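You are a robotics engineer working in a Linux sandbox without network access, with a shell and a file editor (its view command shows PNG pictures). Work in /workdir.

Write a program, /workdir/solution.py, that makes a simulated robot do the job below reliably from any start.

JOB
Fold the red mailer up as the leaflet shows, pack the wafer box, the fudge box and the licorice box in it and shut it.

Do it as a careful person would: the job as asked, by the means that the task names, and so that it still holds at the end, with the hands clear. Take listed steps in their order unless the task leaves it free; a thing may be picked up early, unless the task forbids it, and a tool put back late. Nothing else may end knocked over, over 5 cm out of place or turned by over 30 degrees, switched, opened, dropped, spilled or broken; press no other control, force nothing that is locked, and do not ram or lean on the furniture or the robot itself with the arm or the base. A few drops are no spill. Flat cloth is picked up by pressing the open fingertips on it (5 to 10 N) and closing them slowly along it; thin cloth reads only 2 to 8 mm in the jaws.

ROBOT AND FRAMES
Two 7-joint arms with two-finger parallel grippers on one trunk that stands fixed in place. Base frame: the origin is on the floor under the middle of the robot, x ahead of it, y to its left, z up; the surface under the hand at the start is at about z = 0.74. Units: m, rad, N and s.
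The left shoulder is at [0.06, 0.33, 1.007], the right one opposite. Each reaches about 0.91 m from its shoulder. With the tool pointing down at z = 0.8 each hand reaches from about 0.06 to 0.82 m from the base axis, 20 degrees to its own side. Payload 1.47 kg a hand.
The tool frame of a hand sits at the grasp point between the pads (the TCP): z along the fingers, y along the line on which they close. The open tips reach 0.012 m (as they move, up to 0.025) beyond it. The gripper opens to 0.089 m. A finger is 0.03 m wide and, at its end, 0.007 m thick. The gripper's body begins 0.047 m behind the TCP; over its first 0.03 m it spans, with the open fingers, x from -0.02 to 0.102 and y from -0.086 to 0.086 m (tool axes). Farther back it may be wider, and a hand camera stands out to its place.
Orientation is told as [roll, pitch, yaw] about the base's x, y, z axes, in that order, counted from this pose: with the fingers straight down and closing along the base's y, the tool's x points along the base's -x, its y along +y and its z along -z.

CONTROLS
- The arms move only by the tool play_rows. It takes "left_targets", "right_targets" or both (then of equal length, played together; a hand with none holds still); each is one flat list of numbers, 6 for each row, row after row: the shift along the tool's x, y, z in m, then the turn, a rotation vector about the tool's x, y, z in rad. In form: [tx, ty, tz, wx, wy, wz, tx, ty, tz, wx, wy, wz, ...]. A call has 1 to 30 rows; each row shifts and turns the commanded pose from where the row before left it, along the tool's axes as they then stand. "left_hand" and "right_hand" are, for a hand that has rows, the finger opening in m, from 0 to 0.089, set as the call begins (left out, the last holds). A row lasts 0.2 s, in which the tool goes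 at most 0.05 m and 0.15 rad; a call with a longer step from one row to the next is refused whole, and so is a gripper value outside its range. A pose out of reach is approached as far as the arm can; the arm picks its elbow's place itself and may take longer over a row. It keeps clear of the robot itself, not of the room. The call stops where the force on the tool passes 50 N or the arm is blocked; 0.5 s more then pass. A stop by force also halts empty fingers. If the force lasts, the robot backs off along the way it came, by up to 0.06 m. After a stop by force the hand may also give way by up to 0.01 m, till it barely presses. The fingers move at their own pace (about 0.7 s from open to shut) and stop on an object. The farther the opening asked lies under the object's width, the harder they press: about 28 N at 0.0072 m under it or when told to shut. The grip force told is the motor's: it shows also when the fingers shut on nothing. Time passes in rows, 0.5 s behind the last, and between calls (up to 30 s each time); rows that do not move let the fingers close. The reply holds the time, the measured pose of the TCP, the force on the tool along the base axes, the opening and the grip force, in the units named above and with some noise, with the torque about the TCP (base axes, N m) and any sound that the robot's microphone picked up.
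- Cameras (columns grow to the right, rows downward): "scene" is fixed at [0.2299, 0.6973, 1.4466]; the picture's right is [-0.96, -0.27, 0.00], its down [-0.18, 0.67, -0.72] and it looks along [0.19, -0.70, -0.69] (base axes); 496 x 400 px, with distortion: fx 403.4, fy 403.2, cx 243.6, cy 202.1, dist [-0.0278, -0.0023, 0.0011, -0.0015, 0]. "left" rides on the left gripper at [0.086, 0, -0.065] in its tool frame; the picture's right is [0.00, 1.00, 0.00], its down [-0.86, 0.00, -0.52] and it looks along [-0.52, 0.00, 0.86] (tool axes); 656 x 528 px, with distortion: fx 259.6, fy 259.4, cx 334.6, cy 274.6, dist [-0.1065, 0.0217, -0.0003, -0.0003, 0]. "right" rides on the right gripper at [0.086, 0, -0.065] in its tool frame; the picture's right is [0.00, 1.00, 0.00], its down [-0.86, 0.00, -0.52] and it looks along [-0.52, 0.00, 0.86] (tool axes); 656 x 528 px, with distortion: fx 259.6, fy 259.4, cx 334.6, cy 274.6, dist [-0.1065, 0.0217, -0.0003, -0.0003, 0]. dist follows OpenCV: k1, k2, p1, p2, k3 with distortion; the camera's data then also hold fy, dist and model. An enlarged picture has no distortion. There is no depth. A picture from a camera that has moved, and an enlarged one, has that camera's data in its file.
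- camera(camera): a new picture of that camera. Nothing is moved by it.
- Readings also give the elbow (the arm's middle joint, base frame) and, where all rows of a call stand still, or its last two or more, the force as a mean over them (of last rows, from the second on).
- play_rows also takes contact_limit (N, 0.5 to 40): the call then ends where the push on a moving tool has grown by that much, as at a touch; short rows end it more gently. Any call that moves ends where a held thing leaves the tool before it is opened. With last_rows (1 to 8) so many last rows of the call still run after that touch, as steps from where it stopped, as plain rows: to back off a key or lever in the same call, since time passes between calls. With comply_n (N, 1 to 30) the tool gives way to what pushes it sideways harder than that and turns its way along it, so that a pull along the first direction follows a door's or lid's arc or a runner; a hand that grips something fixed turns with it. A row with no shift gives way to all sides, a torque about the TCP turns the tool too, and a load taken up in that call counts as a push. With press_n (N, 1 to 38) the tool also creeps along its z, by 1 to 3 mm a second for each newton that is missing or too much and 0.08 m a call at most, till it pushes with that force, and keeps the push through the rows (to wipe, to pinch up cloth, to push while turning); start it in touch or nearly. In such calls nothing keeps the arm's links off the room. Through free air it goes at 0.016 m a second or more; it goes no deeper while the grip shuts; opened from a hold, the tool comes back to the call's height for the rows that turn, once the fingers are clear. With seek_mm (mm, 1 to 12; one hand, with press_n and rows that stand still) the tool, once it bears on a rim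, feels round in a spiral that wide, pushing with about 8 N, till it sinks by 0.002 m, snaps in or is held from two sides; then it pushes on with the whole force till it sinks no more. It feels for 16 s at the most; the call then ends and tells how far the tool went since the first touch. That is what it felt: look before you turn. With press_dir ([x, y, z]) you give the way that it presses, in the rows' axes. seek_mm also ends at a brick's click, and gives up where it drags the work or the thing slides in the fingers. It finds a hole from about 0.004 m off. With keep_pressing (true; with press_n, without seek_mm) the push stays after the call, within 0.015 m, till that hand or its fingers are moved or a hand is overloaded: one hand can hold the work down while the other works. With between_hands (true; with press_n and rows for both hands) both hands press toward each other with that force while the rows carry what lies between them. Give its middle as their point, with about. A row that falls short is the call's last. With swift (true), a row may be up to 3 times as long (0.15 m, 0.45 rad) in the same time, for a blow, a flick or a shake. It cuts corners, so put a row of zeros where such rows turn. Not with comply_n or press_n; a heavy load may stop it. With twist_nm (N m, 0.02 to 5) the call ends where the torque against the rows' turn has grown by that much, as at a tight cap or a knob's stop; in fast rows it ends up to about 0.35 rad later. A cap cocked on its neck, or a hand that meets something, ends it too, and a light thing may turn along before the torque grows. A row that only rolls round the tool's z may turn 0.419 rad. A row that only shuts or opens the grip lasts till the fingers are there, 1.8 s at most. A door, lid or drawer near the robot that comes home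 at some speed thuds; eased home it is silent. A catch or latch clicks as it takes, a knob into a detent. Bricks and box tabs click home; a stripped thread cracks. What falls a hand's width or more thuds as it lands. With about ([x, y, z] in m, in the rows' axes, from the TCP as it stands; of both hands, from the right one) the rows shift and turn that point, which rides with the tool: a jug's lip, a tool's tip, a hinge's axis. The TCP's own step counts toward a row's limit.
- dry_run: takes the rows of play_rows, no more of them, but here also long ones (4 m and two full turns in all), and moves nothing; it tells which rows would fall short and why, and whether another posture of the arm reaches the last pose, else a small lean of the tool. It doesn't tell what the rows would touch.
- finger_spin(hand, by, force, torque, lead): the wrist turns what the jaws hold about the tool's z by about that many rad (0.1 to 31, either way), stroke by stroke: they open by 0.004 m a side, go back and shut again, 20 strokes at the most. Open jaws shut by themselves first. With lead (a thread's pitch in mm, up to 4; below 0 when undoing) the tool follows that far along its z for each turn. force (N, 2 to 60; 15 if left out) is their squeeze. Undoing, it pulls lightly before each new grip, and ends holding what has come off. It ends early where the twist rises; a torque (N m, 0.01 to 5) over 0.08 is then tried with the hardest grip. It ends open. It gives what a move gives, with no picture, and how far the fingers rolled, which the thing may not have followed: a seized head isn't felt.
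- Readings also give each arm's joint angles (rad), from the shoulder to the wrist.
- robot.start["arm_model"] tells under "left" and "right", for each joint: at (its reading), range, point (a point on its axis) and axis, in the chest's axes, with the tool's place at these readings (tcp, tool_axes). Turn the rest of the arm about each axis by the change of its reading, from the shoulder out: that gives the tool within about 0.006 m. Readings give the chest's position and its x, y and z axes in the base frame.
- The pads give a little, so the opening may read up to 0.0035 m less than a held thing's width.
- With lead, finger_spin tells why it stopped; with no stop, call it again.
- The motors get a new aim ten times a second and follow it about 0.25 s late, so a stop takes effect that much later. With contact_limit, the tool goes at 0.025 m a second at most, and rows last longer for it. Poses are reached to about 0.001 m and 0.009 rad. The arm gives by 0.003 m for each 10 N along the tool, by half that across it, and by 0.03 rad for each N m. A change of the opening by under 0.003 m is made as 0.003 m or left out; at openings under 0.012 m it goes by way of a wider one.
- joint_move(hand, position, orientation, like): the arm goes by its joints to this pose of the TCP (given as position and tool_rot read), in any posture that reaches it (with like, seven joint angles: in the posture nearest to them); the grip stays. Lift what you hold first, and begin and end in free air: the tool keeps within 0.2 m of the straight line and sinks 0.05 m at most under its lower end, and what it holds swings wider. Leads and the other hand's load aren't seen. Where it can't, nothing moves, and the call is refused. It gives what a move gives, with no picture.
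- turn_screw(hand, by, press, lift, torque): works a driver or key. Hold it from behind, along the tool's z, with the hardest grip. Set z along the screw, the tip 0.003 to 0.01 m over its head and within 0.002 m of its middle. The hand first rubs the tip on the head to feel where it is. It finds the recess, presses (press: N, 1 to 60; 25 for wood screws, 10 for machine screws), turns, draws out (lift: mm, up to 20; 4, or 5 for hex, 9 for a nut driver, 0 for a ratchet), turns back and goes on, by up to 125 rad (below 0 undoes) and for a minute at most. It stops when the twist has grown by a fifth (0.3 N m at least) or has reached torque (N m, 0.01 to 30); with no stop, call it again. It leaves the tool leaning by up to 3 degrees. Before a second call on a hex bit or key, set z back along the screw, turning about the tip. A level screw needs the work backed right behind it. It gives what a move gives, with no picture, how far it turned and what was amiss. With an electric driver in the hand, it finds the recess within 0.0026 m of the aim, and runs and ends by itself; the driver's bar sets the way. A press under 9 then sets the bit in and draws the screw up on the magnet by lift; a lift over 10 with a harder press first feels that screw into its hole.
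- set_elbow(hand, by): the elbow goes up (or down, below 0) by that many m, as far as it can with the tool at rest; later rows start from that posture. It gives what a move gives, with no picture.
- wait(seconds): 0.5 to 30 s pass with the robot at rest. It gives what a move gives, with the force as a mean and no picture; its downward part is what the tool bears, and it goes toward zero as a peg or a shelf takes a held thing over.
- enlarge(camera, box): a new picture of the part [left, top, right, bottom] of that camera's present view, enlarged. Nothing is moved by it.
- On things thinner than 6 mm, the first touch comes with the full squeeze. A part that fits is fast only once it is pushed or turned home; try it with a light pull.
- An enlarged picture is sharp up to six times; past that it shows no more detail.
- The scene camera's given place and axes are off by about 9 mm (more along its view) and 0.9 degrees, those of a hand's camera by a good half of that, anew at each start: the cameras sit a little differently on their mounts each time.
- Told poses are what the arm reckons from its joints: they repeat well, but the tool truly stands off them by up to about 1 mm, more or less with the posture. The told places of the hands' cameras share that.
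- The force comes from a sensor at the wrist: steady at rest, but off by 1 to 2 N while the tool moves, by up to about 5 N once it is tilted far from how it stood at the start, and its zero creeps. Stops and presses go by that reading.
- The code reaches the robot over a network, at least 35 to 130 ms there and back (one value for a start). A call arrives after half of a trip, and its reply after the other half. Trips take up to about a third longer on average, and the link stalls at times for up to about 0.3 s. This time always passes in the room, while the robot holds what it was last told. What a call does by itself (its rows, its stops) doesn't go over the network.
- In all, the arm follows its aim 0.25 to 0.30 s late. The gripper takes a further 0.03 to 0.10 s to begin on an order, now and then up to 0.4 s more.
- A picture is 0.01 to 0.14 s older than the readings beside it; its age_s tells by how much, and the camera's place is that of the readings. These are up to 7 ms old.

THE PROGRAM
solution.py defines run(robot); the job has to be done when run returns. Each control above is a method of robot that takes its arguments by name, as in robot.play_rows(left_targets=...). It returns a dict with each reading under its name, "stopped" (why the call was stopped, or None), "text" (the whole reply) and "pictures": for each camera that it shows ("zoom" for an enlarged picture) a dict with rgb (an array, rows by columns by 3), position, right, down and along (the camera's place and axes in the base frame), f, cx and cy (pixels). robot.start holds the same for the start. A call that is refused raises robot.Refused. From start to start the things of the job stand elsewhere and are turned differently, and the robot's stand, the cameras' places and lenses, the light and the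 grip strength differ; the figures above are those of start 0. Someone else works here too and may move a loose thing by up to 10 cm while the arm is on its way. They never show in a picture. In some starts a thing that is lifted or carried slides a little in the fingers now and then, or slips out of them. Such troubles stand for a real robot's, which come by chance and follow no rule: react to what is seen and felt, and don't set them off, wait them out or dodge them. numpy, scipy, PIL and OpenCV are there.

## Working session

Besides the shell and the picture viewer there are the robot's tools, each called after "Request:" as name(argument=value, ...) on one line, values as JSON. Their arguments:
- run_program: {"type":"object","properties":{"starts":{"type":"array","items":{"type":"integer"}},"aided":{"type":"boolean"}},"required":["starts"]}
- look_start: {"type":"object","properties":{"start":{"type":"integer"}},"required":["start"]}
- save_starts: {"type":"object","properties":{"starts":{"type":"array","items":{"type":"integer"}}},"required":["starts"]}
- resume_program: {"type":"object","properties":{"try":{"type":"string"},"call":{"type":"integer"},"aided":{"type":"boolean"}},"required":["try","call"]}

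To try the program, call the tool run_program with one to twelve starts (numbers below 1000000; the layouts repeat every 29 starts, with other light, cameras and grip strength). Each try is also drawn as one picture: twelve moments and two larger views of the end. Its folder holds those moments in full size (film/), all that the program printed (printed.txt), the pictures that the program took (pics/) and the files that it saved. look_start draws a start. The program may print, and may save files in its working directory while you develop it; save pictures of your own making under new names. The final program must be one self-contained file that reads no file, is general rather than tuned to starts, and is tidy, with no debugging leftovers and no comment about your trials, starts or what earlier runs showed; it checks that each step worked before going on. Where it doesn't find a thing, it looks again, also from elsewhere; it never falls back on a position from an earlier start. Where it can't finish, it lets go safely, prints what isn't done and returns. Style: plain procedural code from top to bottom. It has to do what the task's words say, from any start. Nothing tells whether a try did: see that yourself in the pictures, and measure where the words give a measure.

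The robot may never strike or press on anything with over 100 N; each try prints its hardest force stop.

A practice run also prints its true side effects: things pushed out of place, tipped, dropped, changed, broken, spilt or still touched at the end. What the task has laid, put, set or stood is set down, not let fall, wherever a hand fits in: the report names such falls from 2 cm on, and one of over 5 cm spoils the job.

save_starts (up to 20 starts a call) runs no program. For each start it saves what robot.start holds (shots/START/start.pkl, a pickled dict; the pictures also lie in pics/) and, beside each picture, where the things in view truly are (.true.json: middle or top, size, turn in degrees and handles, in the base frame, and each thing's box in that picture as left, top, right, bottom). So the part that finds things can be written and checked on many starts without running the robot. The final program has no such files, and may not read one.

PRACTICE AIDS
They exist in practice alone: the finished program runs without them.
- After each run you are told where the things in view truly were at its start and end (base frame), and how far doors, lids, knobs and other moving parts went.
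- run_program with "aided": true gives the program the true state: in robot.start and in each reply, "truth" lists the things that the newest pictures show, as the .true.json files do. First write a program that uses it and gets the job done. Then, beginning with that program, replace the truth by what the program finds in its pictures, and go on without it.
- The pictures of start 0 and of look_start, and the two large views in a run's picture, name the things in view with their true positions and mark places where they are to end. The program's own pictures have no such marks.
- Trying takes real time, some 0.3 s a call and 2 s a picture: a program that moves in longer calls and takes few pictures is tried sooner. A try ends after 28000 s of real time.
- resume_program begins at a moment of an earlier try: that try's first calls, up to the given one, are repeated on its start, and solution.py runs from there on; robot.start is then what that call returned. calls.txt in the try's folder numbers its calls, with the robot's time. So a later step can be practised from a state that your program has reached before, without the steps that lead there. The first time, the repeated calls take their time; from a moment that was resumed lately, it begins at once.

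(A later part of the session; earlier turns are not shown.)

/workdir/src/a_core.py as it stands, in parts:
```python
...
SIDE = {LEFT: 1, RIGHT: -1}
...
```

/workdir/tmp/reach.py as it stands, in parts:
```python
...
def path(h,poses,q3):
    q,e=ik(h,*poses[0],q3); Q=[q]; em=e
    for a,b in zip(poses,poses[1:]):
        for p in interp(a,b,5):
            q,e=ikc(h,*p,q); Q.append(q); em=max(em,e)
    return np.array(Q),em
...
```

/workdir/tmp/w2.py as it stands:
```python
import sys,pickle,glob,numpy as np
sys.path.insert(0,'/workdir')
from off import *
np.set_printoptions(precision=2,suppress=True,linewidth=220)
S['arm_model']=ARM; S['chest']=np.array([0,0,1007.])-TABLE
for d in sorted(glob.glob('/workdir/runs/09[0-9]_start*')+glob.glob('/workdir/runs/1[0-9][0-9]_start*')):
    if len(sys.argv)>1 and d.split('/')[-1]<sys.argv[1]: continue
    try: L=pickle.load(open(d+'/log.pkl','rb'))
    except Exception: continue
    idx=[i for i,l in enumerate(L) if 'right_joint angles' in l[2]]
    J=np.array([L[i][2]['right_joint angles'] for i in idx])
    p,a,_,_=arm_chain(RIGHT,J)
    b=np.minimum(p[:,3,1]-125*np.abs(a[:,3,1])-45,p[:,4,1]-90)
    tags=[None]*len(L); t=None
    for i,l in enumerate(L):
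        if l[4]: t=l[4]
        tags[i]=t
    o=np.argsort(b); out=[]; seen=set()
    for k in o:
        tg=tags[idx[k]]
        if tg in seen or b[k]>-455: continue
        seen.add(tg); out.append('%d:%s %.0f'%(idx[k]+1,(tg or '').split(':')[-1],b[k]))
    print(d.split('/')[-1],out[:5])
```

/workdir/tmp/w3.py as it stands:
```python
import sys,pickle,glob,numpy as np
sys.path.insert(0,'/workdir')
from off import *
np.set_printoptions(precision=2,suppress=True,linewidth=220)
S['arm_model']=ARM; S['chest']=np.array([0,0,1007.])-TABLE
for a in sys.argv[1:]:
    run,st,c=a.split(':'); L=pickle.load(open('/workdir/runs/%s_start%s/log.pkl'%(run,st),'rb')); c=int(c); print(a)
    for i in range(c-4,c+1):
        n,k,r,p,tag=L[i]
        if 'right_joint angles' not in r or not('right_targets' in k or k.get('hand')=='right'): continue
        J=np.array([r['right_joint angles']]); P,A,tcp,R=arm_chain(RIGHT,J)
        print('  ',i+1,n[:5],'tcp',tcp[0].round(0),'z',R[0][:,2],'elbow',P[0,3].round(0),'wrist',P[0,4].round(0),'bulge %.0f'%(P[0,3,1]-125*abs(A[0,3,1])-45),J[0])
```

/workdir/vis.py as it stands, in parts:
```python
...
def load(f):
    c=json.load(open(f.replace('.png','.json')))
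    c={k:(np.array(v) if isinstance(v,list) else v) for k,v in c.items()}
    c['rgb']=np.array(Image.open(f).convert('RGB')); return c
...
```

Request:
run_program(starts=[51,52,53,54,55,56,57], aided=true)

```text
start 51: the program ran to its end; ended at 1250 s after 705 calls; force stops 0; side effects: none; picture: runs/095_start51/film.png
truly, at the start (base frame, m): red mailer middle [0.447, 0.102, 0.741], turned -69.0 degrees; wafer box middle [0.428, -0.378, 0.758], turned 140.0 degrees; red mailer inside top [0.451, 0.104, 0.743], turned -69.0 degrees; fudge box middle [0.477, -0.309, 0.759], turned 145.0 degrees; licorice box middle [0.526, -0.239, 0.758], turned 150.0 degrees; red mailer right outer wall middle [0.492, -0.014, 0.741], turned to -0.0 degrees (shut 90.0, open 0.0); red mailer right front ear middle [0.411, -0.032, 0.741], turned to -0.0 degrees (shut 90.0, open 0.0); red mailer front wall middle [0.37, 0.073, 0.741], turned to 0.0 degrees (shut 90.0, open 0.0); red mailer right wall top middle [0.504, -0.047, 0.741], turned to -0.0 degrees (shut 90.0, open 0.0); red mailer right back ear middle [0.563, 0.027, 0.741], turned to 0.0 degrees (shut 90.0, open 0.0); red mailer back wall middle [0.524, 0.132, 0.741], turned to -0.0 degrees (shut 90.0, open 0.0); red mailer right inner wall middle [0.517, -0.078, 0.741], turned to -0.0 degrees (shut 90.0, open 0.0); treat board middle [0.477, -0.309, 0.744], turned 145.0 degrees; red mailer right lid wing middle [0.638, 0.064, 0.741], turned to 0.0 degrees (shut 90.0, open 0.0); red mailer lid middle [0.6, 0.162, 0.741], turned to -0.0 degrees (shut 90.0, open 0.0); red mailer left outer wall middle [0.402, 0.219, 0.741], turned to -0.0 degrees (shut 90.0, open 0.0)
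truly, at the end (base frame, m): red mailer left wall top middle [0.5, 0.26, 0.805], turned to 90.2 degrees (shut 90.0, open 0.0); red mailer left outer wall middle [0.5, 0.263, 0.773], turned to 89.6 degrees (shut 90.0, open 0.0); red mailer right wall top middle [0.491, 0.079, 0.804], turned to 93.5 degrees (shut 90.0, open 0.0); red mailer left lid wing middle [0.501, 0.248, 0.779], turned to 97.0 degrees (shut 90.0, open 0.0); red mailer left inner wall middle [0.5, 0.256, 0.774], turned to 89.1 degrees (shut 90.0, open 0.0); treat board middle [0.477, -0.309, 0.744], turned 145.0 degrees; red mailer right outer wall middle [0.491, 0.076, 0.773], turned to 89.6 degrees (shut 90.0, open 0.0); red mailer right inner wall middle [0.492, 0.083, 0.773], turned to 85.8 degrees (shut 90.0, open 0.0); red mailer right lid wing middle [0.493, 0.09, 0.779], turned to 96.9 degrees (shut 90.0, open 0.0); red mailer lid middle [0.496, 0.169, 0.802], turned to 91.4 degrees (shut 90.0, open 0.0); red mailer front wall middle [0.444, 0.172, 0.773], turned to 89.3 degrees (shut 90.0, open 0.0); red mailer back wall middle [0.546, 0.167, 0.773], turned to 91.1 degrees (shut 90.0, open 0.0)
truly, parts that move: red mailer right outer wall turns from 90 (shut) to 0 (open) degrees: -0 at the start, -0 to 91 on the way, 89.6 at the end; red mailer right front ear turns from 90 (shut) to 0 (open) degrees: -0 at the start, -27.9 to 172 on the way, 89.9 at the end; red mailer front wall turns from 90 (shut) to 0 (open) degrees: 0 at the start, 0 to 147 on the way, 89.3 at the end; red mailer right wall top turns from 90 (shut) to 0 (open) degrees: -0 at the start, -0.2 to 94.8 on the way, 93.5 at the end; red mailer right back ear turns from 90 (shut) to 0 (open) degrees: 0 at the start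, -21.8 to 172 on the way, 89.5 at the end; red mailer back wall turns from 90 (shut) to 0 (open) degrees: -0 at the start, -0 to 145.6 on the way, 91.1 at the end; red mailer right inner wall turns from 90 (shut) to 0 (open) degrees: -0 at the start, -0 to 135.8 on the way, 85.8 at the end; red mailer right lid wing turns from 90 (shut) to 0 (open) degrees: 0 at the start, -3.2 to 168.5 on the way, 96.9 at the end
layout 22 err [-0.8  0.6 -0.1] table [297, 801] boxes [1, 3, 5]
  70 front=8/8  90 front=92/88  113 back=1/2  122 back=4/4  144 back=34/34  174 back=88/86  309 li=4/5  329 lo=49/49  352 ri=4/4  361 ri=7/7  381 ro=48/48  [416] heard: click
  435 ro=89/90  [460] heard: click
  476 lo=90/90  602 rw=101/97  633 tuck=47/50  667 lw=109/97  705 lid=87/91 tuck=89/88705 end: ro=90 rfe=90 front=89 rt=94 rbe=90 back=91 ri=86 rw=97 lid=91 lo=90 lfe=89 lbe=90 lt=90 lw=97 li=89 tuck=88

start 52: the program ran to its end; ended at 1340 s after 752 calls; force stops 0; side effects: none; picture: runs/095_start52/film.png
truly, at the start (base frame, m): red mailer middle [0.366, 0.168, 0.741], turned -117.0 degrees; wafer box middle [0.421, -0.201, 0.758], turned 91.0 degrees; red mailer inside top [0.37, 0.166, 0.743], turned -117.0 degrees; fudge box middle [0.506, -0.192, 0.759], turned 96.0 degrees; licorice box middle [0.59, -0.183, 0.758], turned 101.0 degrees; treat board middle [0.506, -0.192, 0.744], turned 96.0 degrees; red mailer back wall middle [0.441, 0.131, 0.741], turned to -0.0 degrees (shut 90.0, open 0.0); red mailer right outer wall middle [0.311, 0.056, 0.741], turned to -0.0 degrees (shut 90.0, open 0.0); red mailer right back ear middle [0.389, 0.031, 0.741], turned to 0.0 degrees (shut 90.0, open 0.0); red mailer front wall middle [0.292, 0.205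, 0.741], turned to 0.0 degrees (shut 90.0, open 0.0); red mailer right front ear middle [0.243, 0.104, 0.741], turned to -0.0 degrees (shut 90.0, open 0.0); red mailer right wall top middle [0.295, 0.025, 0.741], turned to -0.0 degrees (shut 90.0, open 0.0); red mailer lid middle [0.514, 0.094, 0.741], turned to -0.0 degrees (shut 90.0, open 0.0); red mailer left outer wall middle [0.422, 0.28, 0.741], turned to -0.0 degrees (shut 90.0, open 0.0); red mailer left back ear middle [0.49, 0.232, 0.741], turned to 0.0 degrees (shut 90.0, open 0.0); red mailer right inner wall middle [0.28, -0.006, 0.741], turned to -0.0 degrees (shut 90.0, open 0.0)
truly, at the end (base frame, m): red mailer left wall top middle [0.502, 0.262, 0.805], turned to 90.0 degrees (shut 90.0, open 0.0); treat board middle [0.506, -0.192, 0.744], turned 96.0 degrees; red mailer left outer wall middle [0.503, 0.265, 0.773], turned to 89.6 degrees (shut 90.0, open 0.0); red mailer right wall top middle [0.491, 0.082, 0.805], turned to 85.0 degrees (shut 90.0, open 0.0); red mailer left inner wall middle [0.502, 0.258, 0.774], turned to 89.3 degrees (shut 90.0, open 0.0); red mailer left lid wing middle [0.503, 0.251, 0.779], turned to 97.9 degrees (shut 90.0, open 0.0); red mailer right outer wall middle [0.49, 0.079, 0.773], turned to 89.6 degrees (shut 90.0, open 0.0); red mailer right inner wall middle [0.491, 0.086, 0.774], turned to 94.3 degrees (shut 90.0, open 0.0); red mailer lid middle [0.497, 0.172, 0.802], turned to 91.4 degrees (shut 90.0, open 0.0); red mailer front wall middle [0.445, 0.175, 0.773], turned to 89.3 degrees (shut 90.0, open 0.0)
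truly, parts that move: red mailer back wall turns from 90 (shut) to 0 (open) degrees: -0 at the start, -0 to 146.2 on the way, 91.1 at the end; red mailer right outer wall turns from 90 (shut) to 0 (open) degrees: -0 at the start, -0 to 90.6 on the way, 89.6 at the end; red mailer right back ear turns from 90 (shut) to 0 (open) degrees: 0 at the start, -23.4 to 169.3 on the way, 89.4 at the end; red mailer front wall turns from 90 (shut) to 0 (open) degrees: 0 at the start, 0 to 148.1 on the way, 89.3 at the end; red mailer right front ear turns from 90 (shut) to 0 (open) degrees: -0 at the start, -32.6 to 165.3 on the way, 89.4 at the end; red mailer right wall top turns from 90 (shut) to 0 (open) degrees: -0 at the start, -0.2 to 86.4 on the way, 85 at the end; red mailer lid turns from 90 (shut) to 0 (open) degrees: -0 at the start, -1.3 to 91.5 on the way, 91.4 at the end; red mailer left outer wall turns from 90 (shut) to 0 (open) degrees: -0 at the start, -0 to 90.6 on the way, 89.6 at the end
layout 23 err [ 0.1 -0.3  0.2] table [198, 732] boxes [0, 0, 0]
  85 front=9/9  105 front=91/88  128 back=0/0  137 back=3/4  159 back=34/34  [196] right hand out of reach, approached as far as the arm can: row 10 (row 10: joint 6 at its end (1 is at the shoulder); short by 0.029 m and 0.0 rad)
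  205 back=88/86  340 li=5/5  360 lo=48/48  383 ri=4/4  392 ri=7/7  412 ro=48/48  [442] heard: click
  460 ro=90/90  [486] heard: click
  502 lo=91/90Trying again: the box slipped out of the fingers.
  650 rw=96/95  681 tuck=48/51  714 lw=106/98  752 lid=88/91 tuck=89/88752 end: back=91 ro=90 rbe=89 front=89 rfe=89 rt=85 lid=91 lo=90 lbe=89 ri=94 rw=94 lt=90 lfe=89 lw=98 li=89 tuck=88

start 53: the program ran to its end; ended at 1198 s after 696 calls; force stops 0; side effects: none; picture: runs/095_start53/film.png
truly, at the start (base frame, m): red mailer middle [0.433, 0.155, 0.741], turned -118.0 degrees; wafer box middle [0.609, -0.129, 0.758], turned -73.0 degrees; red mailer inside top [0.437, 0.153, 0.743], turned -118.0 degrees; fudge box middle [0.53, -0.161, 0.759], turned -68.0 degrees; licorice box middle [0.451, -0.192, 0.758], turned -63.0 degrees; red mailer back wall middle [0.506, 0.116, 0.741], turned to -0.0 degrees (shut 90.0, open 0.0); red mailer front wall middle [0.36, 0.194, 0.741], turned to 0.0 degrees (shut 90.0, open 0.0); red mailer right outer wall middle [0.374, 0.045, 0.741], turned to -0.0 degrees (shut 90.0, open 0.0); red mailer right back ear middle [0.452, 0.017, 0.741], turned to 0.0 degrees (shut 90.0, open 0.0); red mailer left outer wall middle [0.492, 0.265, 0.741], turned to -0.0 degrees (shut 90.0, open 0.0); red mailer right front ear middle [0.308, 0.094, 0.741], turned to -0.0 degrees (shut 90.0, open 0.0); red mailer left back ear middle [0.558, 0.216, 0.741], turned to 0.0 degrees (shut 90.0, open 0.0); red mailer lid middle [0.578, 0.077, 0.741], turned to -0.0 degrees (shut 90.0, open 0.0); red mailer right wall top middle [0.358, 0.014, 0.741], turned to -0.0 degrees (shut 90.0, open 0.0); red mailer left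 front ear middle [0.414, 0.293, 0.741], turned to -0.0 degrees (shut 90.0, open 0.0); red mailer right lid wing middle [0.528, -0.015, 0.741], turned to 0.0 degrees (shut 90.0, open 0.0)
truly, at the end (base frame, m): red mailer left wall top middle [0.473, 0.271, 0.804], turned to 90.7 degrees (shut 90.0, open 0.0); treat board middle [0.53, -0.161, 0.744], turned -68.0 degrees; red mailer left outer wall middle [0.473, 0.274, 0.773], turned to 89.6 degrees (shut 90.0, open 0.0); red mailer left lid wing middle [0.474, 0.261, 0.779], turned to 92.8 degrees (shut 90.0, open 0.0); red mailer left inner wall middle [0.473, 0.267, 0.774], turned to 88.6 degrees (shut 90.0, open 0.0); red mailer right wall top middle [0.478, 0.09, 0.805], turned to 85.6 degrees (shut 90.0, open 0.0); red mailer right outer wall middle [0.478, 0.087, 0.773], turned to 89.6 degrees (shut 90.0, open 0.0); red mailer lid middle [0.476, 0.18, 0.802], turned to 91.4 degrees (shut 90.0, open 0.0); red mailer right inner wall middle [0.478, 0.094, 0.774], turned to 93.7 degrees (shut 90.0, open 0.0); red mailer front wall middle [0.423, 0.179, 0.773], turned to 89.2 degrees (shut 90.0, open 0.0); red mailer back wall middle [0.526, 0.182, 0.773], turned to 91.1 degrees (shut 90.0, open 0.0)
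truly, parts that move: red mailer back wall turns from 90 (shut) to 0 (open) degrees: -0 at the start, -0 to 145.3 on the way, 91.1 at the end; red mailer front wall turns from 90 (shut) to 0 (open) degrees: 0 at the start, 0 to 147.6 on the way, 89.2 at the end; red mailer right outer wall turns from 90 (shut) to 0 (open) degrees: -0 at the start, -0 to 91.5 on the way, 89.6 at the end; red mailer right back ear turns from 90 (shut) to 0 (open) degrees: 0 at the start, -21.1 to 172 on the way, 91.1 at the end; red mailer left outer wall turns from 90 (shut) to 0 (open) degrees: -0 at the start, -0 to 90.9 on the way, 89.6 at the end; red mailer right front ear turns from 90 (shut) to 0 (open) degrees: -0 at the start, -30.4 to 166.8 on the way, 91.1 at the end; red mailer left back ear turns from 90 (shut) to 0 (open) degrees: 0 at the start, -8.8 to 172 on the way, 89.4 at the end; red mailer lid turns from 90 (shut) to 0 (open) degrees: -0 at the start, -1.7 to 91.5 on the way, 91.4 at the end
layout 24 err [ 0.5  0.4 -0.1] table [297, 807] boxes [0, 1, 0]
  74 front=9/9  94 front=91/88  117 back=-0/0  126 back=3/4  148 back=34/34  178 back=87/86  299 li=5/5  319 lo=49/48  342 ri=4/4  351 ri=7/7  371 ro=47/92  [403] heard: click
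  421 ro=90/90  [447] heard: click
  463 lo=89/90  [475] refused it found no way there; nothing moved
  593 rw=99/95  624 tuck=49/51  657 lw=100/93  695 lid=84/91 tuck=88/88695 end: back=91 front=89 ro=90 rbe=91 lo=90 rfe=91 lbe=89 lid=91 rt=86 lfe=89 rw=95 ri=94 lt=91 lw=93 li=89 tuck=88

start 54: the program ran to its end; ended at 1288 s after 732 calls; force stops 0; side effects: none; picture: runs/095_start54/film.png
truly, at the start (base frame, m): red mailer middle [0.461, 0.172, 0.741], turned -137.0 degrees; wafer box middle [0.552, -0.254, 0.758], turned -121.0 degrees; red mailer inside top [0.464, 0.169, 0.743], turned -137.0 degrees; fudge box middle [0.475, -0.217, 0.759], turned -116.0 degrees; licorice box middle [0.399, -0.18, 0.758], turned -111.0 degrees; red mailer front wall middle [0.404, 0.232, 0.741], turned to 0.0 degrees (shut 90.0, open 0.0); red mailer right outer wall middle [0.37, 0.086, 0.741], turned to -0.0 degrees (shut 90.0, open 0.0); red mailer back wall middle [0.518, 0.111, 0.741], turned to -0.0 degrees (shut 90.0, open 0.0); red mailer right front ear middle [0.323, 0.154, 0.741], turned to -0.0 degrees (shut 90.0, open 0.0); red mailer right back ear middle [0.435, 0.035, 0.741], turned to 0.0 degrees (shut 90.0, open 0.0); red mailer right wall top middle [0.345, 0.062, 0.741], turned to -0.0 degrees (shut 90.0, open 0.0); red mailer left outer wall middle [0.552, 0.257, 0.741], turned to -0.0 degrees (shut 90.0, open 0.0); red mailer left front ear middle [0.487, 0.308, 0.741], turned to -0.0 degrees (shut 90.0, open 0.0); red mailer left back ear middle [0.599, 0.19, 0.741], turned to 0.0 degrees (shut 90.0, open 0.0); red mailer right inner wall middle [0.32, 0.039, 0.741], turned to -0.0 degrees (shut 90.0, open 0.0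); red mailer lid middle [0.574, 0.052, 0.741], turned to -0.0 degrees (shut 90.0, open 0.0)
truly, at the end (base frame, m): red mailer left wall top middle [0.47, 0.264, 0.804], turned to 90.7 degrees (shut 90.0, open 0.0); treat board middle [0.475, -0.217, 0.744], turned -116.0 degrees; red mailer left outer wall middle [0.47, 0.267, 0.773], turned to 89.6 degrees (shut 90.0, open 0.0); red mailer left lid wing middle [0.473, 0.254, 0.779], turned to 95.5 degrees (shut 90.0, open 0.0); red mailer left inner wall middle [0.471, 0.26, 0.774], turned to 88.6 degrees (shut 90.0, open 0.0); red mailer right wall top middle [0.482, 0.084, 0.805], turned to 88.4 degrees (shut 90.0, open 0.0); red mailer right outer wall middle [0.482, 0.081, 0.773], turned to 89.6 degrees (shut 90.0, open 0.0); red mailer right inner wall middle [0.481, 0.088, 0.774], turned to 90.9 degrees (shut 90.0, open 0.0); red mailer lid middle [0.476, 0.174, 0.802], turned to 91.4 degrees (shut 90.0, open 0.0); red mailer front wall middle [0.424, 0.171, 0.773], turned to 89.3 degrees (shut 90.0, open 0.0); red mailer back wall middle [0.527, 0.177, 0.773], turned to 91.1 degrees (shut 90.0, open 0.0)
truly, parts that move: red mailer front wall turns from 90 (shut) to 0 (open) degrees: 0 at the start, 0 to 147.7 on the way, 89.3 at the end; red mailer right outer wall turns from 90 (shut) to 0 (open) degrees: -0 at the start, -0 to 90.5 on the way, 89.6 at the end; red mailer back wall turns from 90 (shut) to 0 (open) degrees: -0 at the start, -0 to 145.8 on the way, 91.1 at the end; red mailer right front ear turns from 90 (shut) to 0 (open) degrees: -0 at the start, -30.9 to 164 on the way, 90.1 at the end; red mailer right back ear turns from 90 (shut) to 0 (open) degrees: 0 at the start, -22.4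 to 172 on the way, 90.1 at the end; red mailer right wall top turns from 90 (shut) to 0 (open) degrees: -0 at the start, -0.2 to 89.7 on the way, 88.4 at the end; red mailer left outer wall turns from 90 (shut) to 0 (open) degrees: -0 at the start, -0 to 90.5 on the way, 89.6 at the end; red mailer left front ear turns from 90 (shut) to 0 (open) degrees: -0 at the start, -30.9 to 166.9 on the way, 89.4 at the end
layout 25 err [-0.7 -1.   0.5] table [297, 780] boxes [1, 2, 2]
  86 front=8/8  106 front=91/88  129 back=0/0  138 back=4/4  160 back=34/34  190 back=87/86  307 li=5/5  327 lo=47/48  350 ri=4/5  370 ro=47/90  [401] heard: click
  419 ro=90/90  [444] heard: click
  461 lo=90/90Trying again: the licorice box had moved.
  [487] refused it found no way there; nothing moved
  629 rw=98/96  [642] look approach:fold_tuck err [-0.6 -1.6  0.2] (2, [0.53, 0.3], 43, 0.02)
  660 tuck=44/46  693 lw=101/96  731 lid=84/91 tuck=88/88731 end: front=89 ro=90 back=91 rfe=90 rbe=90 rt=88 lo=90 lfe=89 lbe=89 ri=91 lid=91 rw=95 lt=91 li=89 lw=96 tuck=88

start 55: the program ran to its end; ended at 1245 s after 703 calls; force stops 0; side effects: none; picture: runs/095_start55/film.png
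truly, at the start (base frame, m): red mailer middle [0.557, 0.037, 0.741], turned -125.0 degrees; wafer box middle [0.603, -0.371, 0.758], turned -153.0 degrees; red mailer inside top [0.56, 0.035, 0.743], turned -125.0 degrees; fudge box middle [0.557, -0.299, 0.759], turned -148.0 degrees; licorice box middle [0.512, -0.227, 0.758], turned -143.0 degrees; treat board middle [0.557, -0.299, 0.744], turned -148.0 degrees; red mailer front wall middle [0.489, 0.084, 0.741], turned to 0.0 degrees (shut 90.0, open 0.0); red mailer right front ear middle [0.426, -0.009, 0.741], turned to -0.0 degrees (shut 90.0, open 0.0); red mailer left front ear middle [0.554, 0.176, 0.741], turned to -0.0 degrees (shut 90.0, open 0.0); red mailer right inner wall middle [0.447, -0.123, 0.741], turned to -0.0 degrees (shut 90.0, open 0.0); red mailer right outer wall middle [0.486, -0.066, 0.741], turned to -0.0 degrees (shut 90.0, open 0.0); red mailer right wall top middle [0.466, -0.095, 0.741], turned to -0.0 degrees (shut 90.0, open 0.0); red mailer left outer wall middle [0.628, 0.14, 0.741], turned to -0.0 degrees (shut 90.0, open 0.0); red mailer right back ear middle [0.56, -0.102, 0.741], turned to 0.0 degrees (shut 90.0, open 0.0); red mailer left wall top middle [0.648, 0.168, 0.741], turned to -0.0 degrees (shut 90.0, open 0.0); red mailer right lid wing middle [0.633, -0.143, 0.741], turned to 0.0 degrees (shut 90.0, open 0.0)
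truly, at the end (base frame, m): red mailer left wall top middle [0.49, 0.268, 0.804], turned to 90.7 degrees (shut 90.0, open 0.0); red mailer left outer wall middle [0.49, 0.271, 0.773], turned to 89.6 degrees (shut 90.0, open 0.0); red mailer left lid wing middle [0.492, 0.259, 0.779], turned to 93.1 degrees (shut 90.0, open 0.0); red mailer left inner wall middle [0.49, 0.264, 0.774], turned to 88.6 degrees (shut 90.0, open 0.0); red mailer right wall top middle [0.496, 0.088, 0.805], turned to 87.6 degrees (shut 90.0, open 0.0); red mailer right outer wall middle [0.496, 0.084, 0.773], turned to 89.6 degrees (shut 90.0, open 0.0); treat board middle [0.557, -0.299, 0.744], turned -148.0 degrees; red mailer right inner wall middle [0.496, 0.092, 0.774], turned to 91.8 degrees (shut 90.0, open 0.0); red mailer lid middle [0.494, 0.178, 0.802], turned to 91.4 degrees (shut 90.0, open 0.0); red mailer front wall middle [0.441, 0.176, 0.773], turned to 89.3 degrees (shut 90.0, open 0.0); red mailer back wall middle [0.544, 0.18, 0.773], turned to 91.1 degrees (shut 90.0, open 0.0)
truly, parts that move: red mailer front wall turns from 90 (shut) to 0 (open) degrees: 0 at the start, 0 to 147 on the way, 89.3 at the end; red mailer right front ear turns from 90 (shut) to 0 (open) degrees: -0 at the start, -27.9 to 170.1 on the way, 91.1 at the end; red mailer left front ear turns from 90 (shut) to 0 (open) degrees: -0 at the start, -27.9 to 164.9 on the way, 89.4 at the end; red mailer right inner wall turns from 90 (shut) to 0 (open) degrees: -0 at the start, -0 to 140.1 on the way, 91.8 at the end; red mailer right outer wall turns from 90 (shut) to 0 (open) degrees: -0 at the start, -0 to 90.7 on the way, 89.6 at the end; red mailer right wall top turns from 90 (shut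) to 0 (open) degrees: -0 at the start, -0.2 to 88.6 on the way, 87.6 at the end; red mailer left outer wall turns from 90 (shut) to 0 (open) degrees: -0 at the start, -0 to 90.5 on the way, 89.6 at the end; red mailer right back ear turns from 90 (shut) to 0 (open) degrees: 0 at the start, -22.8 to 167.6 on the way, 90 at the end
layout 26 err [-1.1 -1.  -0.1] table [348, 801] boxes [1, 2, 8]
  82 front=9/9  102 front=92/88  125 back=0/1  134 back=4/4  152 back=35/35  182 back=87/86  299 li=4/5  308 li=12/11  328 lo=47/48  351 ri=5/4  371 ro=47/48  [406] heard: click
  424 ro=90/90  [449] heard: click
  466 lo=90/90  [513] refused it found no way there; nothing moved
  600 rw=98/96  631 tuck=45/46  664 lw=106/93  702 lid=89/91 tuck=89/88702 end: front=89 rfe=91 lfe=89 ri=92 ro=90 rt=88 lo=90 rbe=90 lt=91 rw=96 lbe=90 back=91 li=89 lw=93 lid=91 tuck=88

start 56: the program ran to its end; ended at 1247 s after 710 calls; force stops 0; side effects: none; picture: runs/095_start56/film.png
truly, at the start (base frame, m): red mailer middle [0.524, 0.153, 0.741], turned -93.0 degrees; wafer box middle [0.695, -0.252, 0.758], turned -106.0 degrees; red mailer inside top [0.528, 0.153, 0.743], turned -93.0 degrees; fudge box middle [0.612, -0.236, 0.759], turned -101.0 degrees; licorice box middle [0.529, -0.22, 0.758], turned -96.0 degrees; red mailer front wall middle [0.442, 0.158, 0.741], turned to 0.0 degrees (shut 90.0, open 0.0); red mailer right front ear middle [0.437, 0.045, 0.741], turned to -0.0 degrees (shut 90.0, open 0.0); red mailer right outer wall middle [0.518, 0.029, 0.741], turned to -0.0 degrees (shut 90.0, open 0.0); red mailer right wall top middle [0.516, -0.006, 0.741], turned to -0.0 degrees (shut 90.0, open 0.0); red mailer right inner wall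 middle [0.514, -0.04, 0.741], turned to -0.0 degrees (shut 90.0, open 0.0); red mailer back wall middle [0.607, 0.149, 0.741], turned to -0.0 degrees (shut 90.0, open 0.0); red mailer left front ear middle [0.449, 0.27, 0.741], turned to -0.0 degrees (shut 90.0, open 0.0); red mailer right back ear middle [0.6, 0.037, 0.741], turned to 0.0 degrees (shut 90.0, open 0.0); red mailer left outer wall middle [0.531, 0.278, 0.741], turned to -0.0 degrees (shut 90.0, open 0.0); red mailer left wall top middle [0.532, 0.313, 0.741], turned to -0.0 degrees (shut 90.0, open 0.0); red mailer left back ear middle [0.611, 0.262, 0.741], turned to 0.0 degrees (shut 90.0, open 0.0)
truly, at the end (base frame, m): red mailer left wall top middle [0.48, 0.261, 0.804], turned to 91.8 degrees (shut 90.0, open 0.0); red mailer left outer wall middle [0.48, 0.264, 0.773], turned to 89.6 degrees (shut 90.0, open 0.0); red mailer left lid wing middle [0.483, 0.251, 0.779], turned to 94.4 degrees (shut 90.0, open 0.0); red mailer left inner wall middle [0.481, 0.257, 0.774], turned to 87.5 degrees (shut 90.0, open 0.0); red mailer right wall top middle [0.496, 0.081, 0.805], turned to 90.2 degrees (shut 90.0, open 0.0); red mailer right outer wall middle [0.497, 0.078, 0.773], turned to 89.6 degrees (shut 90.0, open 0.0); red mailer right inner wall middle [0.496, 0.085, 0.774], turned to 89.2 degrees (shut 90.0, open 0.0); red mailer right lid wing middle [0.497, 0.091, 0.779], turned to 94.7 degrees (shut 90.0, open 0.0); treat board middle [0.612, -0.236, 0.744], turned -101.0 degrees; red mailer lid middle [0.489, 0.171, 0.802], turned to 91.4 degrees (shut 90.0, open 0.0); red mailer front wall middle [0.437, 0.167, 0.773], turned to 89.2 degrees (shut 90.0, open 0.0); red mailer back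 wall middle [0.539, 0.176, 0.773], turned to 91.1 degrees (shut 90.0, open 0.0)
truly, parts that move: red mailer front wall turns from 90 (shut) to 0 (open) degrees: 0 at the start, 0 to 147.1 on the way, 89.2 at the end; red mailer right front ear turns from 90 (shut) to 0 (open) degrees: -0 at the start, -28.1 to 172 on the way, 90.1 at the end; red mailer right outer wall turns from 90 (shut) to 0 (open) degrees: -0 at the start, -0.1 to 91 on the way, 89.6 at the end; red mailer right wall top turns from 90 (shut) to 0 (open) degrees: -0 at the start, -0.2 to 91.6 on the way, 90.2 at the end; red mailer right inner wall turns from 90 (shut) to 0 (open) degrees: -0 at the start, -0 to 134.5 on the way, 89.2 at the end; red mailer back wall turns from 90 (shut) to 0 (open) degrees: -0 at the start, -0 to 145.2 on the way, 91.1 at the end; red mailer left front ear turns from 90 (shut) to 0 (open) degrees: -0 at the start, -28.1 to 172 on the way, 89.4 at the end; red mailer right back ear turns from 90 (shut) to 0 (open) degrees: 0 at the start, -20.7 to 172 on the way, 89.9 at the end
layout 27 err [0.5 0.  0.1] table [399, 909] boxes [1, 1, 0]
  66 front=3/4  75 front=10/9  95 front=91/88  137 back=0/-0  146 back=0/-0  155 back=3/3  173 back=35/34  203 back=88/86  324 li=4/4  344 lo=48/48  367 ri=4/4  387 ro=48/49  [413] heard: click
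  428 ro=90/90  [453] heard: click
  470 lo=89/90  608 rw=97/95  639 tuck=46/48  672 lw=99/94  710 lid=84/91 tuck=89/88710 end: front=89 rfe=90 ro=90 rt=90 ri=89 back=91 lfe=89 rbe=90 lo=90 lt=92 lbe=90 lid=91 lw=94 li=88 tuck=88 rw=95

start 57: the program ran to its end; ended at 1280 s after 747 calls; force stops 0; side effects: none; picture: runs/095_start57/film.png
truly, at the start (base frame, m): red mailer middle [0.605, 0.13, 0.741], turned -33.0 degrees; wafer box middle [0.631, -0.169, 0.758], turned -65.0 degrees; red mailer inside top [0.608, 0.133, 0.743], turned -33.0 degrees; fudge box middle [0.557, -0.211, 0.759], turned -60.0 degrees; licorice box middle [0.483, -0.253, 0.758], turned -55.0 degrees; red mailer left wall top middle [0.472, 0.217, 0.741], turned to 0.0 degrees (shut 90.0, open 0.0); red mailer left inner wall middle [0.443, 0.236, 0.741], turned to 0.0 degrees (shut 90.0, open 0.0); red mailer left front ear middle [0.467, 0.123, 0.741], turned to -0.0 degrees (shut 90.0, open 0.0); red mailer left outer wall middle [0.501, 0.198, 0.741], turned to -0.0 degrees (shut 90.0, open 0.0); treat board middle [0.557, -0.211, 0.744], turned -60.0 degrees; red mailer left back ear middle [0.556, 0.26, 0.741], turned to 0.0 degrees (shut 90.0, open 0.0); red mailer front wall middle [0.56, 0.061, 0.741], turned to 0.0 degrees (shut 90.0, open 0.0); red mailer back wall middle [0.651, 0.2, 0.741], turned to -0.0 degrees (shut 90.0, open 0.0); red mailer left lid wing middle [0.607, 0.325, 0.741], turned to 0.0 degrees (shut 90.0, open 0.0); red mailer lid middle [0.695, 0.268, 0.741], turned to -0.0 degrees (shut 90.0, open 0.0); red mailer right front ear middle [0.655, 0.0, 0.741], turned to -0.0 degrees (shut 90.0, open 0.0)
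truly, at the end (base frame, m): red mailer left wall top middle [0.464, 0.257, 0.805], turned to 89.7 degrees (shut 90.0, open 0.0); red mailer left outer wall middle [0.464, 0.26, 0.773], turned to 89.6 degrees (shut 90.0, open 0.0); red mailer right wall top middle [0.488, 0.078, 0.805], turned to 86.6 degrees (shut 90.0, open 0.0); red mailer left lid wing middle [0.467, 0.246, 0.779], turned to 97.1 degrees (shut 90.0, open 0.0); treat board middle [0.557, -0.211, 0.744], turned -60.0 degrees; red mailer left inner wall middle [0.465, 0.253, 0.774], turned to 89.6 degrees (shut 90.0, open 0.0); red mailer right outer wall middle [0.489, 0.075, 0.773], turned to 89.6 degrees (shut 90.0, open 0.0); red mailer right lid wing middle [0.489, 0.087, 0.779], turned to 91.7 degrees (shut 90.0, open 0.0); red mailer right inner wall middle [0.488, 0.082, 0.774], turned to 92.7 degrees (shut 90.0, open 0.0); red mailer lid middle [0.477, 0.167, 0.802], turned to 91.4 degrees (shut 90.0, open 0.0); red mailer back wall middle [0.527, 0.174, 0.773], turned to 91.1 degrees (shut 90.0, open 0.0); red mailer front wall middle [0.425, 0.16, 0.773], turned to 89.3 degrees (shut 90.0, open 0.0)
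truly, parts that move: red mailer left wall top turns from 90 (shut) to 0 (open) degrees: 0 at the start, -0.2 to 90.8 on the way, 89.7 at the end; red mailer left inner wall turns from 90 (shut) to 0 (open) degrees: 0 at the start, 0 to 140.6 on the way, 89.6 at the end; red mailer left front ear turns from 90 (shut) to 0 (open) degrees: -0 at the start, -29.6 to 169.1 on the way, 89.4 at the end; red mailer left outer wall turns from 90 (shut) to 0 (open) degrees: -0 at the start, -0 to 90.5 on the way, 89.6 at the end; red mailer left back ear turns from 90 (shut) to 0 (open) degrees: 0 at the start, -22.4 to 172 on the way, 89.4 at the end; red mailer front wall turns from 90 (shut) to 0 (open) degrees: 0 at the start, 0 to 147.5 on the way, 89.3 at the end; red mailer back wall turns from 90 (shut) to 0 (open) degrees: -0 at the start, -0 to 145.8 on the way, 91.1 at the end; red mailer left lid wing turns from 90 (shut) to 0 (open) degrees: 0 at the start, -3 to 168.6 on the way, 97.1 at the end
layout 28 err [ 0.8  0.2 -0.1] table [399, 843] boxes [0, 1, 1]
  111 front=6/8  131 front=90/88  172 back=-0/1  181 back=4/4  199 back=36/34  229 back=88/86  350 li=3/4  359 li=6/7  379 lo=47/48  402 ri=2/4  411 ri=10/11  431 ro=46/48  [456] heard: click
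  470 ro=90/90  [495] heard: click
  511 lo=90/90  [597] look put_in:put_in err [ 0.3 -0.4 -0.4] (2, [0.8, 0.79], 261, 0.28)
  645 rw=94/92  676 tuck=50/52  709 lw=103/97  747 lid=84/91 tuck=89/88747 end: lt=90 li=90 lfe=89 lo=90 lbe=89 front=89 back=91 lw=97 lid=91 rfe=90 ro=90 rbe=90 tuck=88 rw=92 rt=87 ri=93
```

```bash
cd /workdir; python3 tmp/lg.py 095:52 193 200 q | cut -c1-200; python3 tmp/w2.py 095; grep -h -B1 -A1 "slipped\|had moved" runs/095_start5[24]/printed.txt | cut -c1-120
```

```text
193 play_ l n4  tip[  2.2 261.1 276.4] F[0. 0. 0.] w88 q[-0.44, -0.2, 0.02, 2.05, 0.25, 1.41, 1.09] M[429. 173.  -2.] back=87 rbe=-10 front=86 rfe=-16 lbe=-23 lfe=-16 
194 play_ r n4  tip[  -0.8 -194.3   -2.6] F[ 1.  2. 14.] w69 q[0.13, 0.8, 0.76, 1.73, 2.54, -0.73, -0.42]  
195 play_ r n11  tip[   1.1 -197.2   41.8] F[ 0.  0. -0.] w66 q[0.07, 0.75, 0.83, 1.7, 2.59, -0.83, -0.46]  
196 play_ r n10  tip[  88.1 -194.6  260.1] F[ 0.  0. -0.] w66 q[0.39, 0.98, 0.72, 0.46, 2.68, -1.67, -0.82] lbe=-10 
197 joint r n0  tip[ 275.8 -258.6  376.4] F[ 1.  1. -0.] w66 q[0.17, 0.7, 0.74, 0.78, 2.28, -1.07, -0.36]  
198 joint r n0  tip[ 339.7 -281.5  578.9] F[0. 0. 1.] w66 q[-0.07, 0.4, 0.79, 1.13, 1.85, -0.46, 0.13]  
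199 joint r n0  tip[ 272.  -245.2  660. ] F[ 1. -0.  0.] w66 q[-0.39, 0.03, 0.77, 1.51, 1.54, 0.28, 0.57]  
200 joint r n0  tip[ 169.7 -268.3  504.3] F[0. 0. 0.] w66 q[-0.56, -0.26, 0.61, 1.85, 1.16, 1.01, 0.87]  
095_start51 ['1:survey -565', '393:pin -476', '561:put_in -469', '426:roll_side -467']
095_start52 ['539:job -525', '1:survey -522', '424:pin -477', '199:fold_back_wall -475', '609:put_in -469']
095_start53 ['1:survey -521', '384:pin -479', '202:fold_ear -465', '478:job -465', '412:roll_side -465']
095_start54 ['1:survey -521', '563:job -511', '382:pin -484', '410:roll_side -469', '588:put_in -463']
095_start55 ['1:survey -567', '472:job -507', '383:pin -485', '415:roll_side -470', '559:put_in -463']
095_start56 ['1:survey -520', '476:job -510', '567:put_in -465', '227:fold_ear -464']
095_start57 ['516:job -522', '604:put_in -466', '253:fold_ear -460']
  460 ro=90/90  [486] heard: click
  502 lo=91/90Trying again: the box slipped out of the fingers.
  650 rw=96/95  681 tuck=48/51  714 lw=106/98  752 lid=88/91 tuck=89/88752 end: back=91 ro=90 rbe=89 front=89 rfe=89 rt=
--
  419 ro=90/90  [444] heard: click
  461 lo=90/90Trying again: the licorice box had moved.
  [487] refused it found no way there; nothing moved
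```

```bash
cd /workdir && python3 tmp/w3.py 095:52:539 095:54:563 095:57:516 095:56:476 | cut -c1-175; cat > tmp/w5.py <<'E'
import sys,pickle,glob,numpy as np
sys.path.insert(0,'/workdir')
from off import *
for d in sorted(glob.glob('/workdir/runs/09[4-9]_start*')+glob.glob('/workdir/runs/1[0-9][0-9]_start*')):
    try: L=pickle.load(open(d+'/log.pkl','rb'))
    except Exception: continue
    out=[]; t=None; seen=set(); far=[0,0]
    for i,l in enumerate(L):
        t=l[4] or t
        for h in SIDE:
            q=l[2].get(h+'_joint angles')
            if q is None: continue
            p=l[2][h+'_position']
            if p[0]>far[0]: far=[p[0],p[2],i+1,h]
            if q[5]<-0.3 and (h,t) not in seen: seen.add((h,t)); out.append('%d:%s:%s'%(i+1,h[0],t))
    print(d.split('/')[-1],far,out)
E
python3 tmp/w5.py
```

```text
095:52:539
   537 joint tcp [ 453. -191.  338.] z [ 0.43  0.27 -0.86] elbow [ -69. -291.  532.] wrist [ 279. -248.  520.] bulge -458 [-0.16 -0.63  0.35  2.43  0.53  0.86 -0.46]
   538 joint tcp [ 461. -190.  315.] z [ 0.24  0.38 -0.89] elbow [ -14. -349.  555.] wrist [ 328. -281.  517.] bulge -517 [ 0.23 -0.44 -0.04  2.34  0.4   0.95 -0.71]
   539 joint tcp [ 472. -188.  245.] z [ 0.04  0.29 -0.96] elbow [  59. -359.  563.] wrist [ 387. -269.  476.] bulge -525 [ 0.67 -0.23 -0.44  2.25  0.22  1.   -0.9 ]
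   540 joint tcp [ 482. -186.  211.] z [-0.06  0.03 -1.  ] elbow [ 105. -323.  561.] wrist [ 424. -216.  461.] bulge -487 [ 1.07 -0.04 -0.76  2.11  0.02  1.11 -1.05]
095:54:563
   561 joint tcp [ 517. -253.  314.] z [ 0.47  0.33 -0.82] elbow [  -7. -288.  554.] wrist [ 338. -302.  494.] bulge -457 [-0.33 -0.43  0.35  2.38  0.71  0.77  0.02]
   562 joint tcp [ 527. -256.  265.] z [ 0.31  0.52 -0.79] elbow [  48. -338.  564.] wrist [ 383. -348.  459.] bulge -508 [ 0.09 -0.22 -0.13  2.31  0.75  0.85  0.38]
   563 joint tcp [ 529. -257.  219.] z [ 0.16  0.55 -0.82] elbow [  96. -341.  562.] wrist [ 421. -359.  430.] bulge -511 [ 0.45 -0.06 -0.52  2.23  0.71  0.95  0.85]
   564 joint tcp [ 530. -259.  193.] z [ 0.08  0.44 -0.89] elbow [ 116. -330.  559.] wrist [ 439. -341.  421.] bulge -500 [ 0.45  0.01 -0.48  2.19  0.58  0.95  1.38]
095:57:516
   513 joint tcp [ 444. -252.  292.] z [ 0.51 -0.   -0.86] elbow [ -96. -224.  497.] wrist [ 253. -238.  466.] bulge -383 [-0.43 -0.83  0.61  2.62  0.55  0.75 -0.19]
   515 joint tcp [ 447. -253.  288.] z [ 0.32  0.38 -0.87] elbow [ -50. -314.  543.] wrist [ 297. -320.  487.] bulge -484 [-0.1  -0.56  0.1   2.51  0.57  0.91 -0.13]
   516 joint tcp [ 453. -254.  242.] z [ 0.07  0.56 -0.83] elbow [  31. -353.  562.] wrist [ 365. -368.  456.] bulge -522 [ 0.22 -0.28 -0.3   2.37  0.59  1.09  0.01]
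   517 joint tcp [ 458. -255.  218.] z [-0.12  0.57 -0.81] elbow [  90. -350.  562.] wrist [ 419. -378.  442.] bulge -519 [ 0.57 -0.09 -0.68  2.21  0.56  1.26  0.27]
095:56:476
   474 joint tcp [ 490. -221.  323.] z [ 0.43  0.38 -0.82] elbow [ -31. -287.  547.] wrist [ 318. -286.  504.] bulge -455 [-0.27 -0.51  0.33  2.4   0.73  0.84 -0.01]
   475 joint tcp [ 500. -222.  278.] z [ 0.23  0.59 -0.78] elbow [  35. -340.  563.] wrist [ 374. -337.  472.] bulge -510 [ 0.12 -0.27 -0.13  2.32  0.75  0.96  0.28]
   476 joint tcp [ 505. -225.  219.] z [ 0.05  0.61 -0.79] elbow [  98. -340.  562.] wrist [ 423. -349.  430.] bulge -510 [ 0.5  -0.06 -0.54  2.23  0.74  1.06  0.63]
   477 joint tcp [ 508. -226.  194.] z [-0.03  0.5  -0.87] elbow [ 121. -314.  558.] wrist [ 445. -326.  424.] bulge -483 [ 1.13  0.07 -1.14  2.16  0.66  1.1   1.06]
094_start40 [0.7393, 0.9057, 172, 'left'] []
094_start44 [0.7337, 0.9022, 173, 'left'] []
094_start45 [0.7206, 0.9602, 160, 'left'] []
094_start48 [0.7091, 0.9566, 161, 'left'] ['225:r:approach:fold_ear', '242:r:fold_ears:carry_out']
094_start49 [0.6509, 0.9038, 162, 'left'] ['400:r:approach:pin', '404:r:approach:roll_side']
094_start50 [0.661, 0.9021, 162, 'left'] ['242:r:approach:pin', '245:r:approach:fold_ear', '257:r:fold_ears:carry_out']
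095_start51 [0.7208, 0.9012, 158, 'left'] ['395:r:approach:pin', '399:r:approach:roll_side', '509:r:carry_out:job']
095_start52 [0.736, 1.3213, 198, 'right'] ['164:r:carry_out:job', '169:r:approach:pin', '181:r:approach:fold_back_wall', '430:r:approach:roll_side']
095_start53 [0.727, 0.9013, 162, 'left'] ['205:r:approach:fold_ear', '221:r:fold_ears:carry_out', '385:r:approach:pin', '389:r:approach:roll_side']
095_start54 [0.7283, 0.9567, 171, 'left'] ['384:r:approach:pin', '388:r:approach:roll_side']
095_start55 [0.7456, 0.9011, 166, 'left'] ['385:r:approach:pin', '389:r:approach:roll_side']
095_start56 [0.7447, 0.9032, 187, 'left'] ['230:r:approach:fold_ear', '246:r:fold_ears:carry_out']
095_start57 [0.733, 0.9589, 210, 'left'] ['256:r:approach:fold_ear', '272:r:fold_ears:carry_out', '481:l:approach:pin']
```

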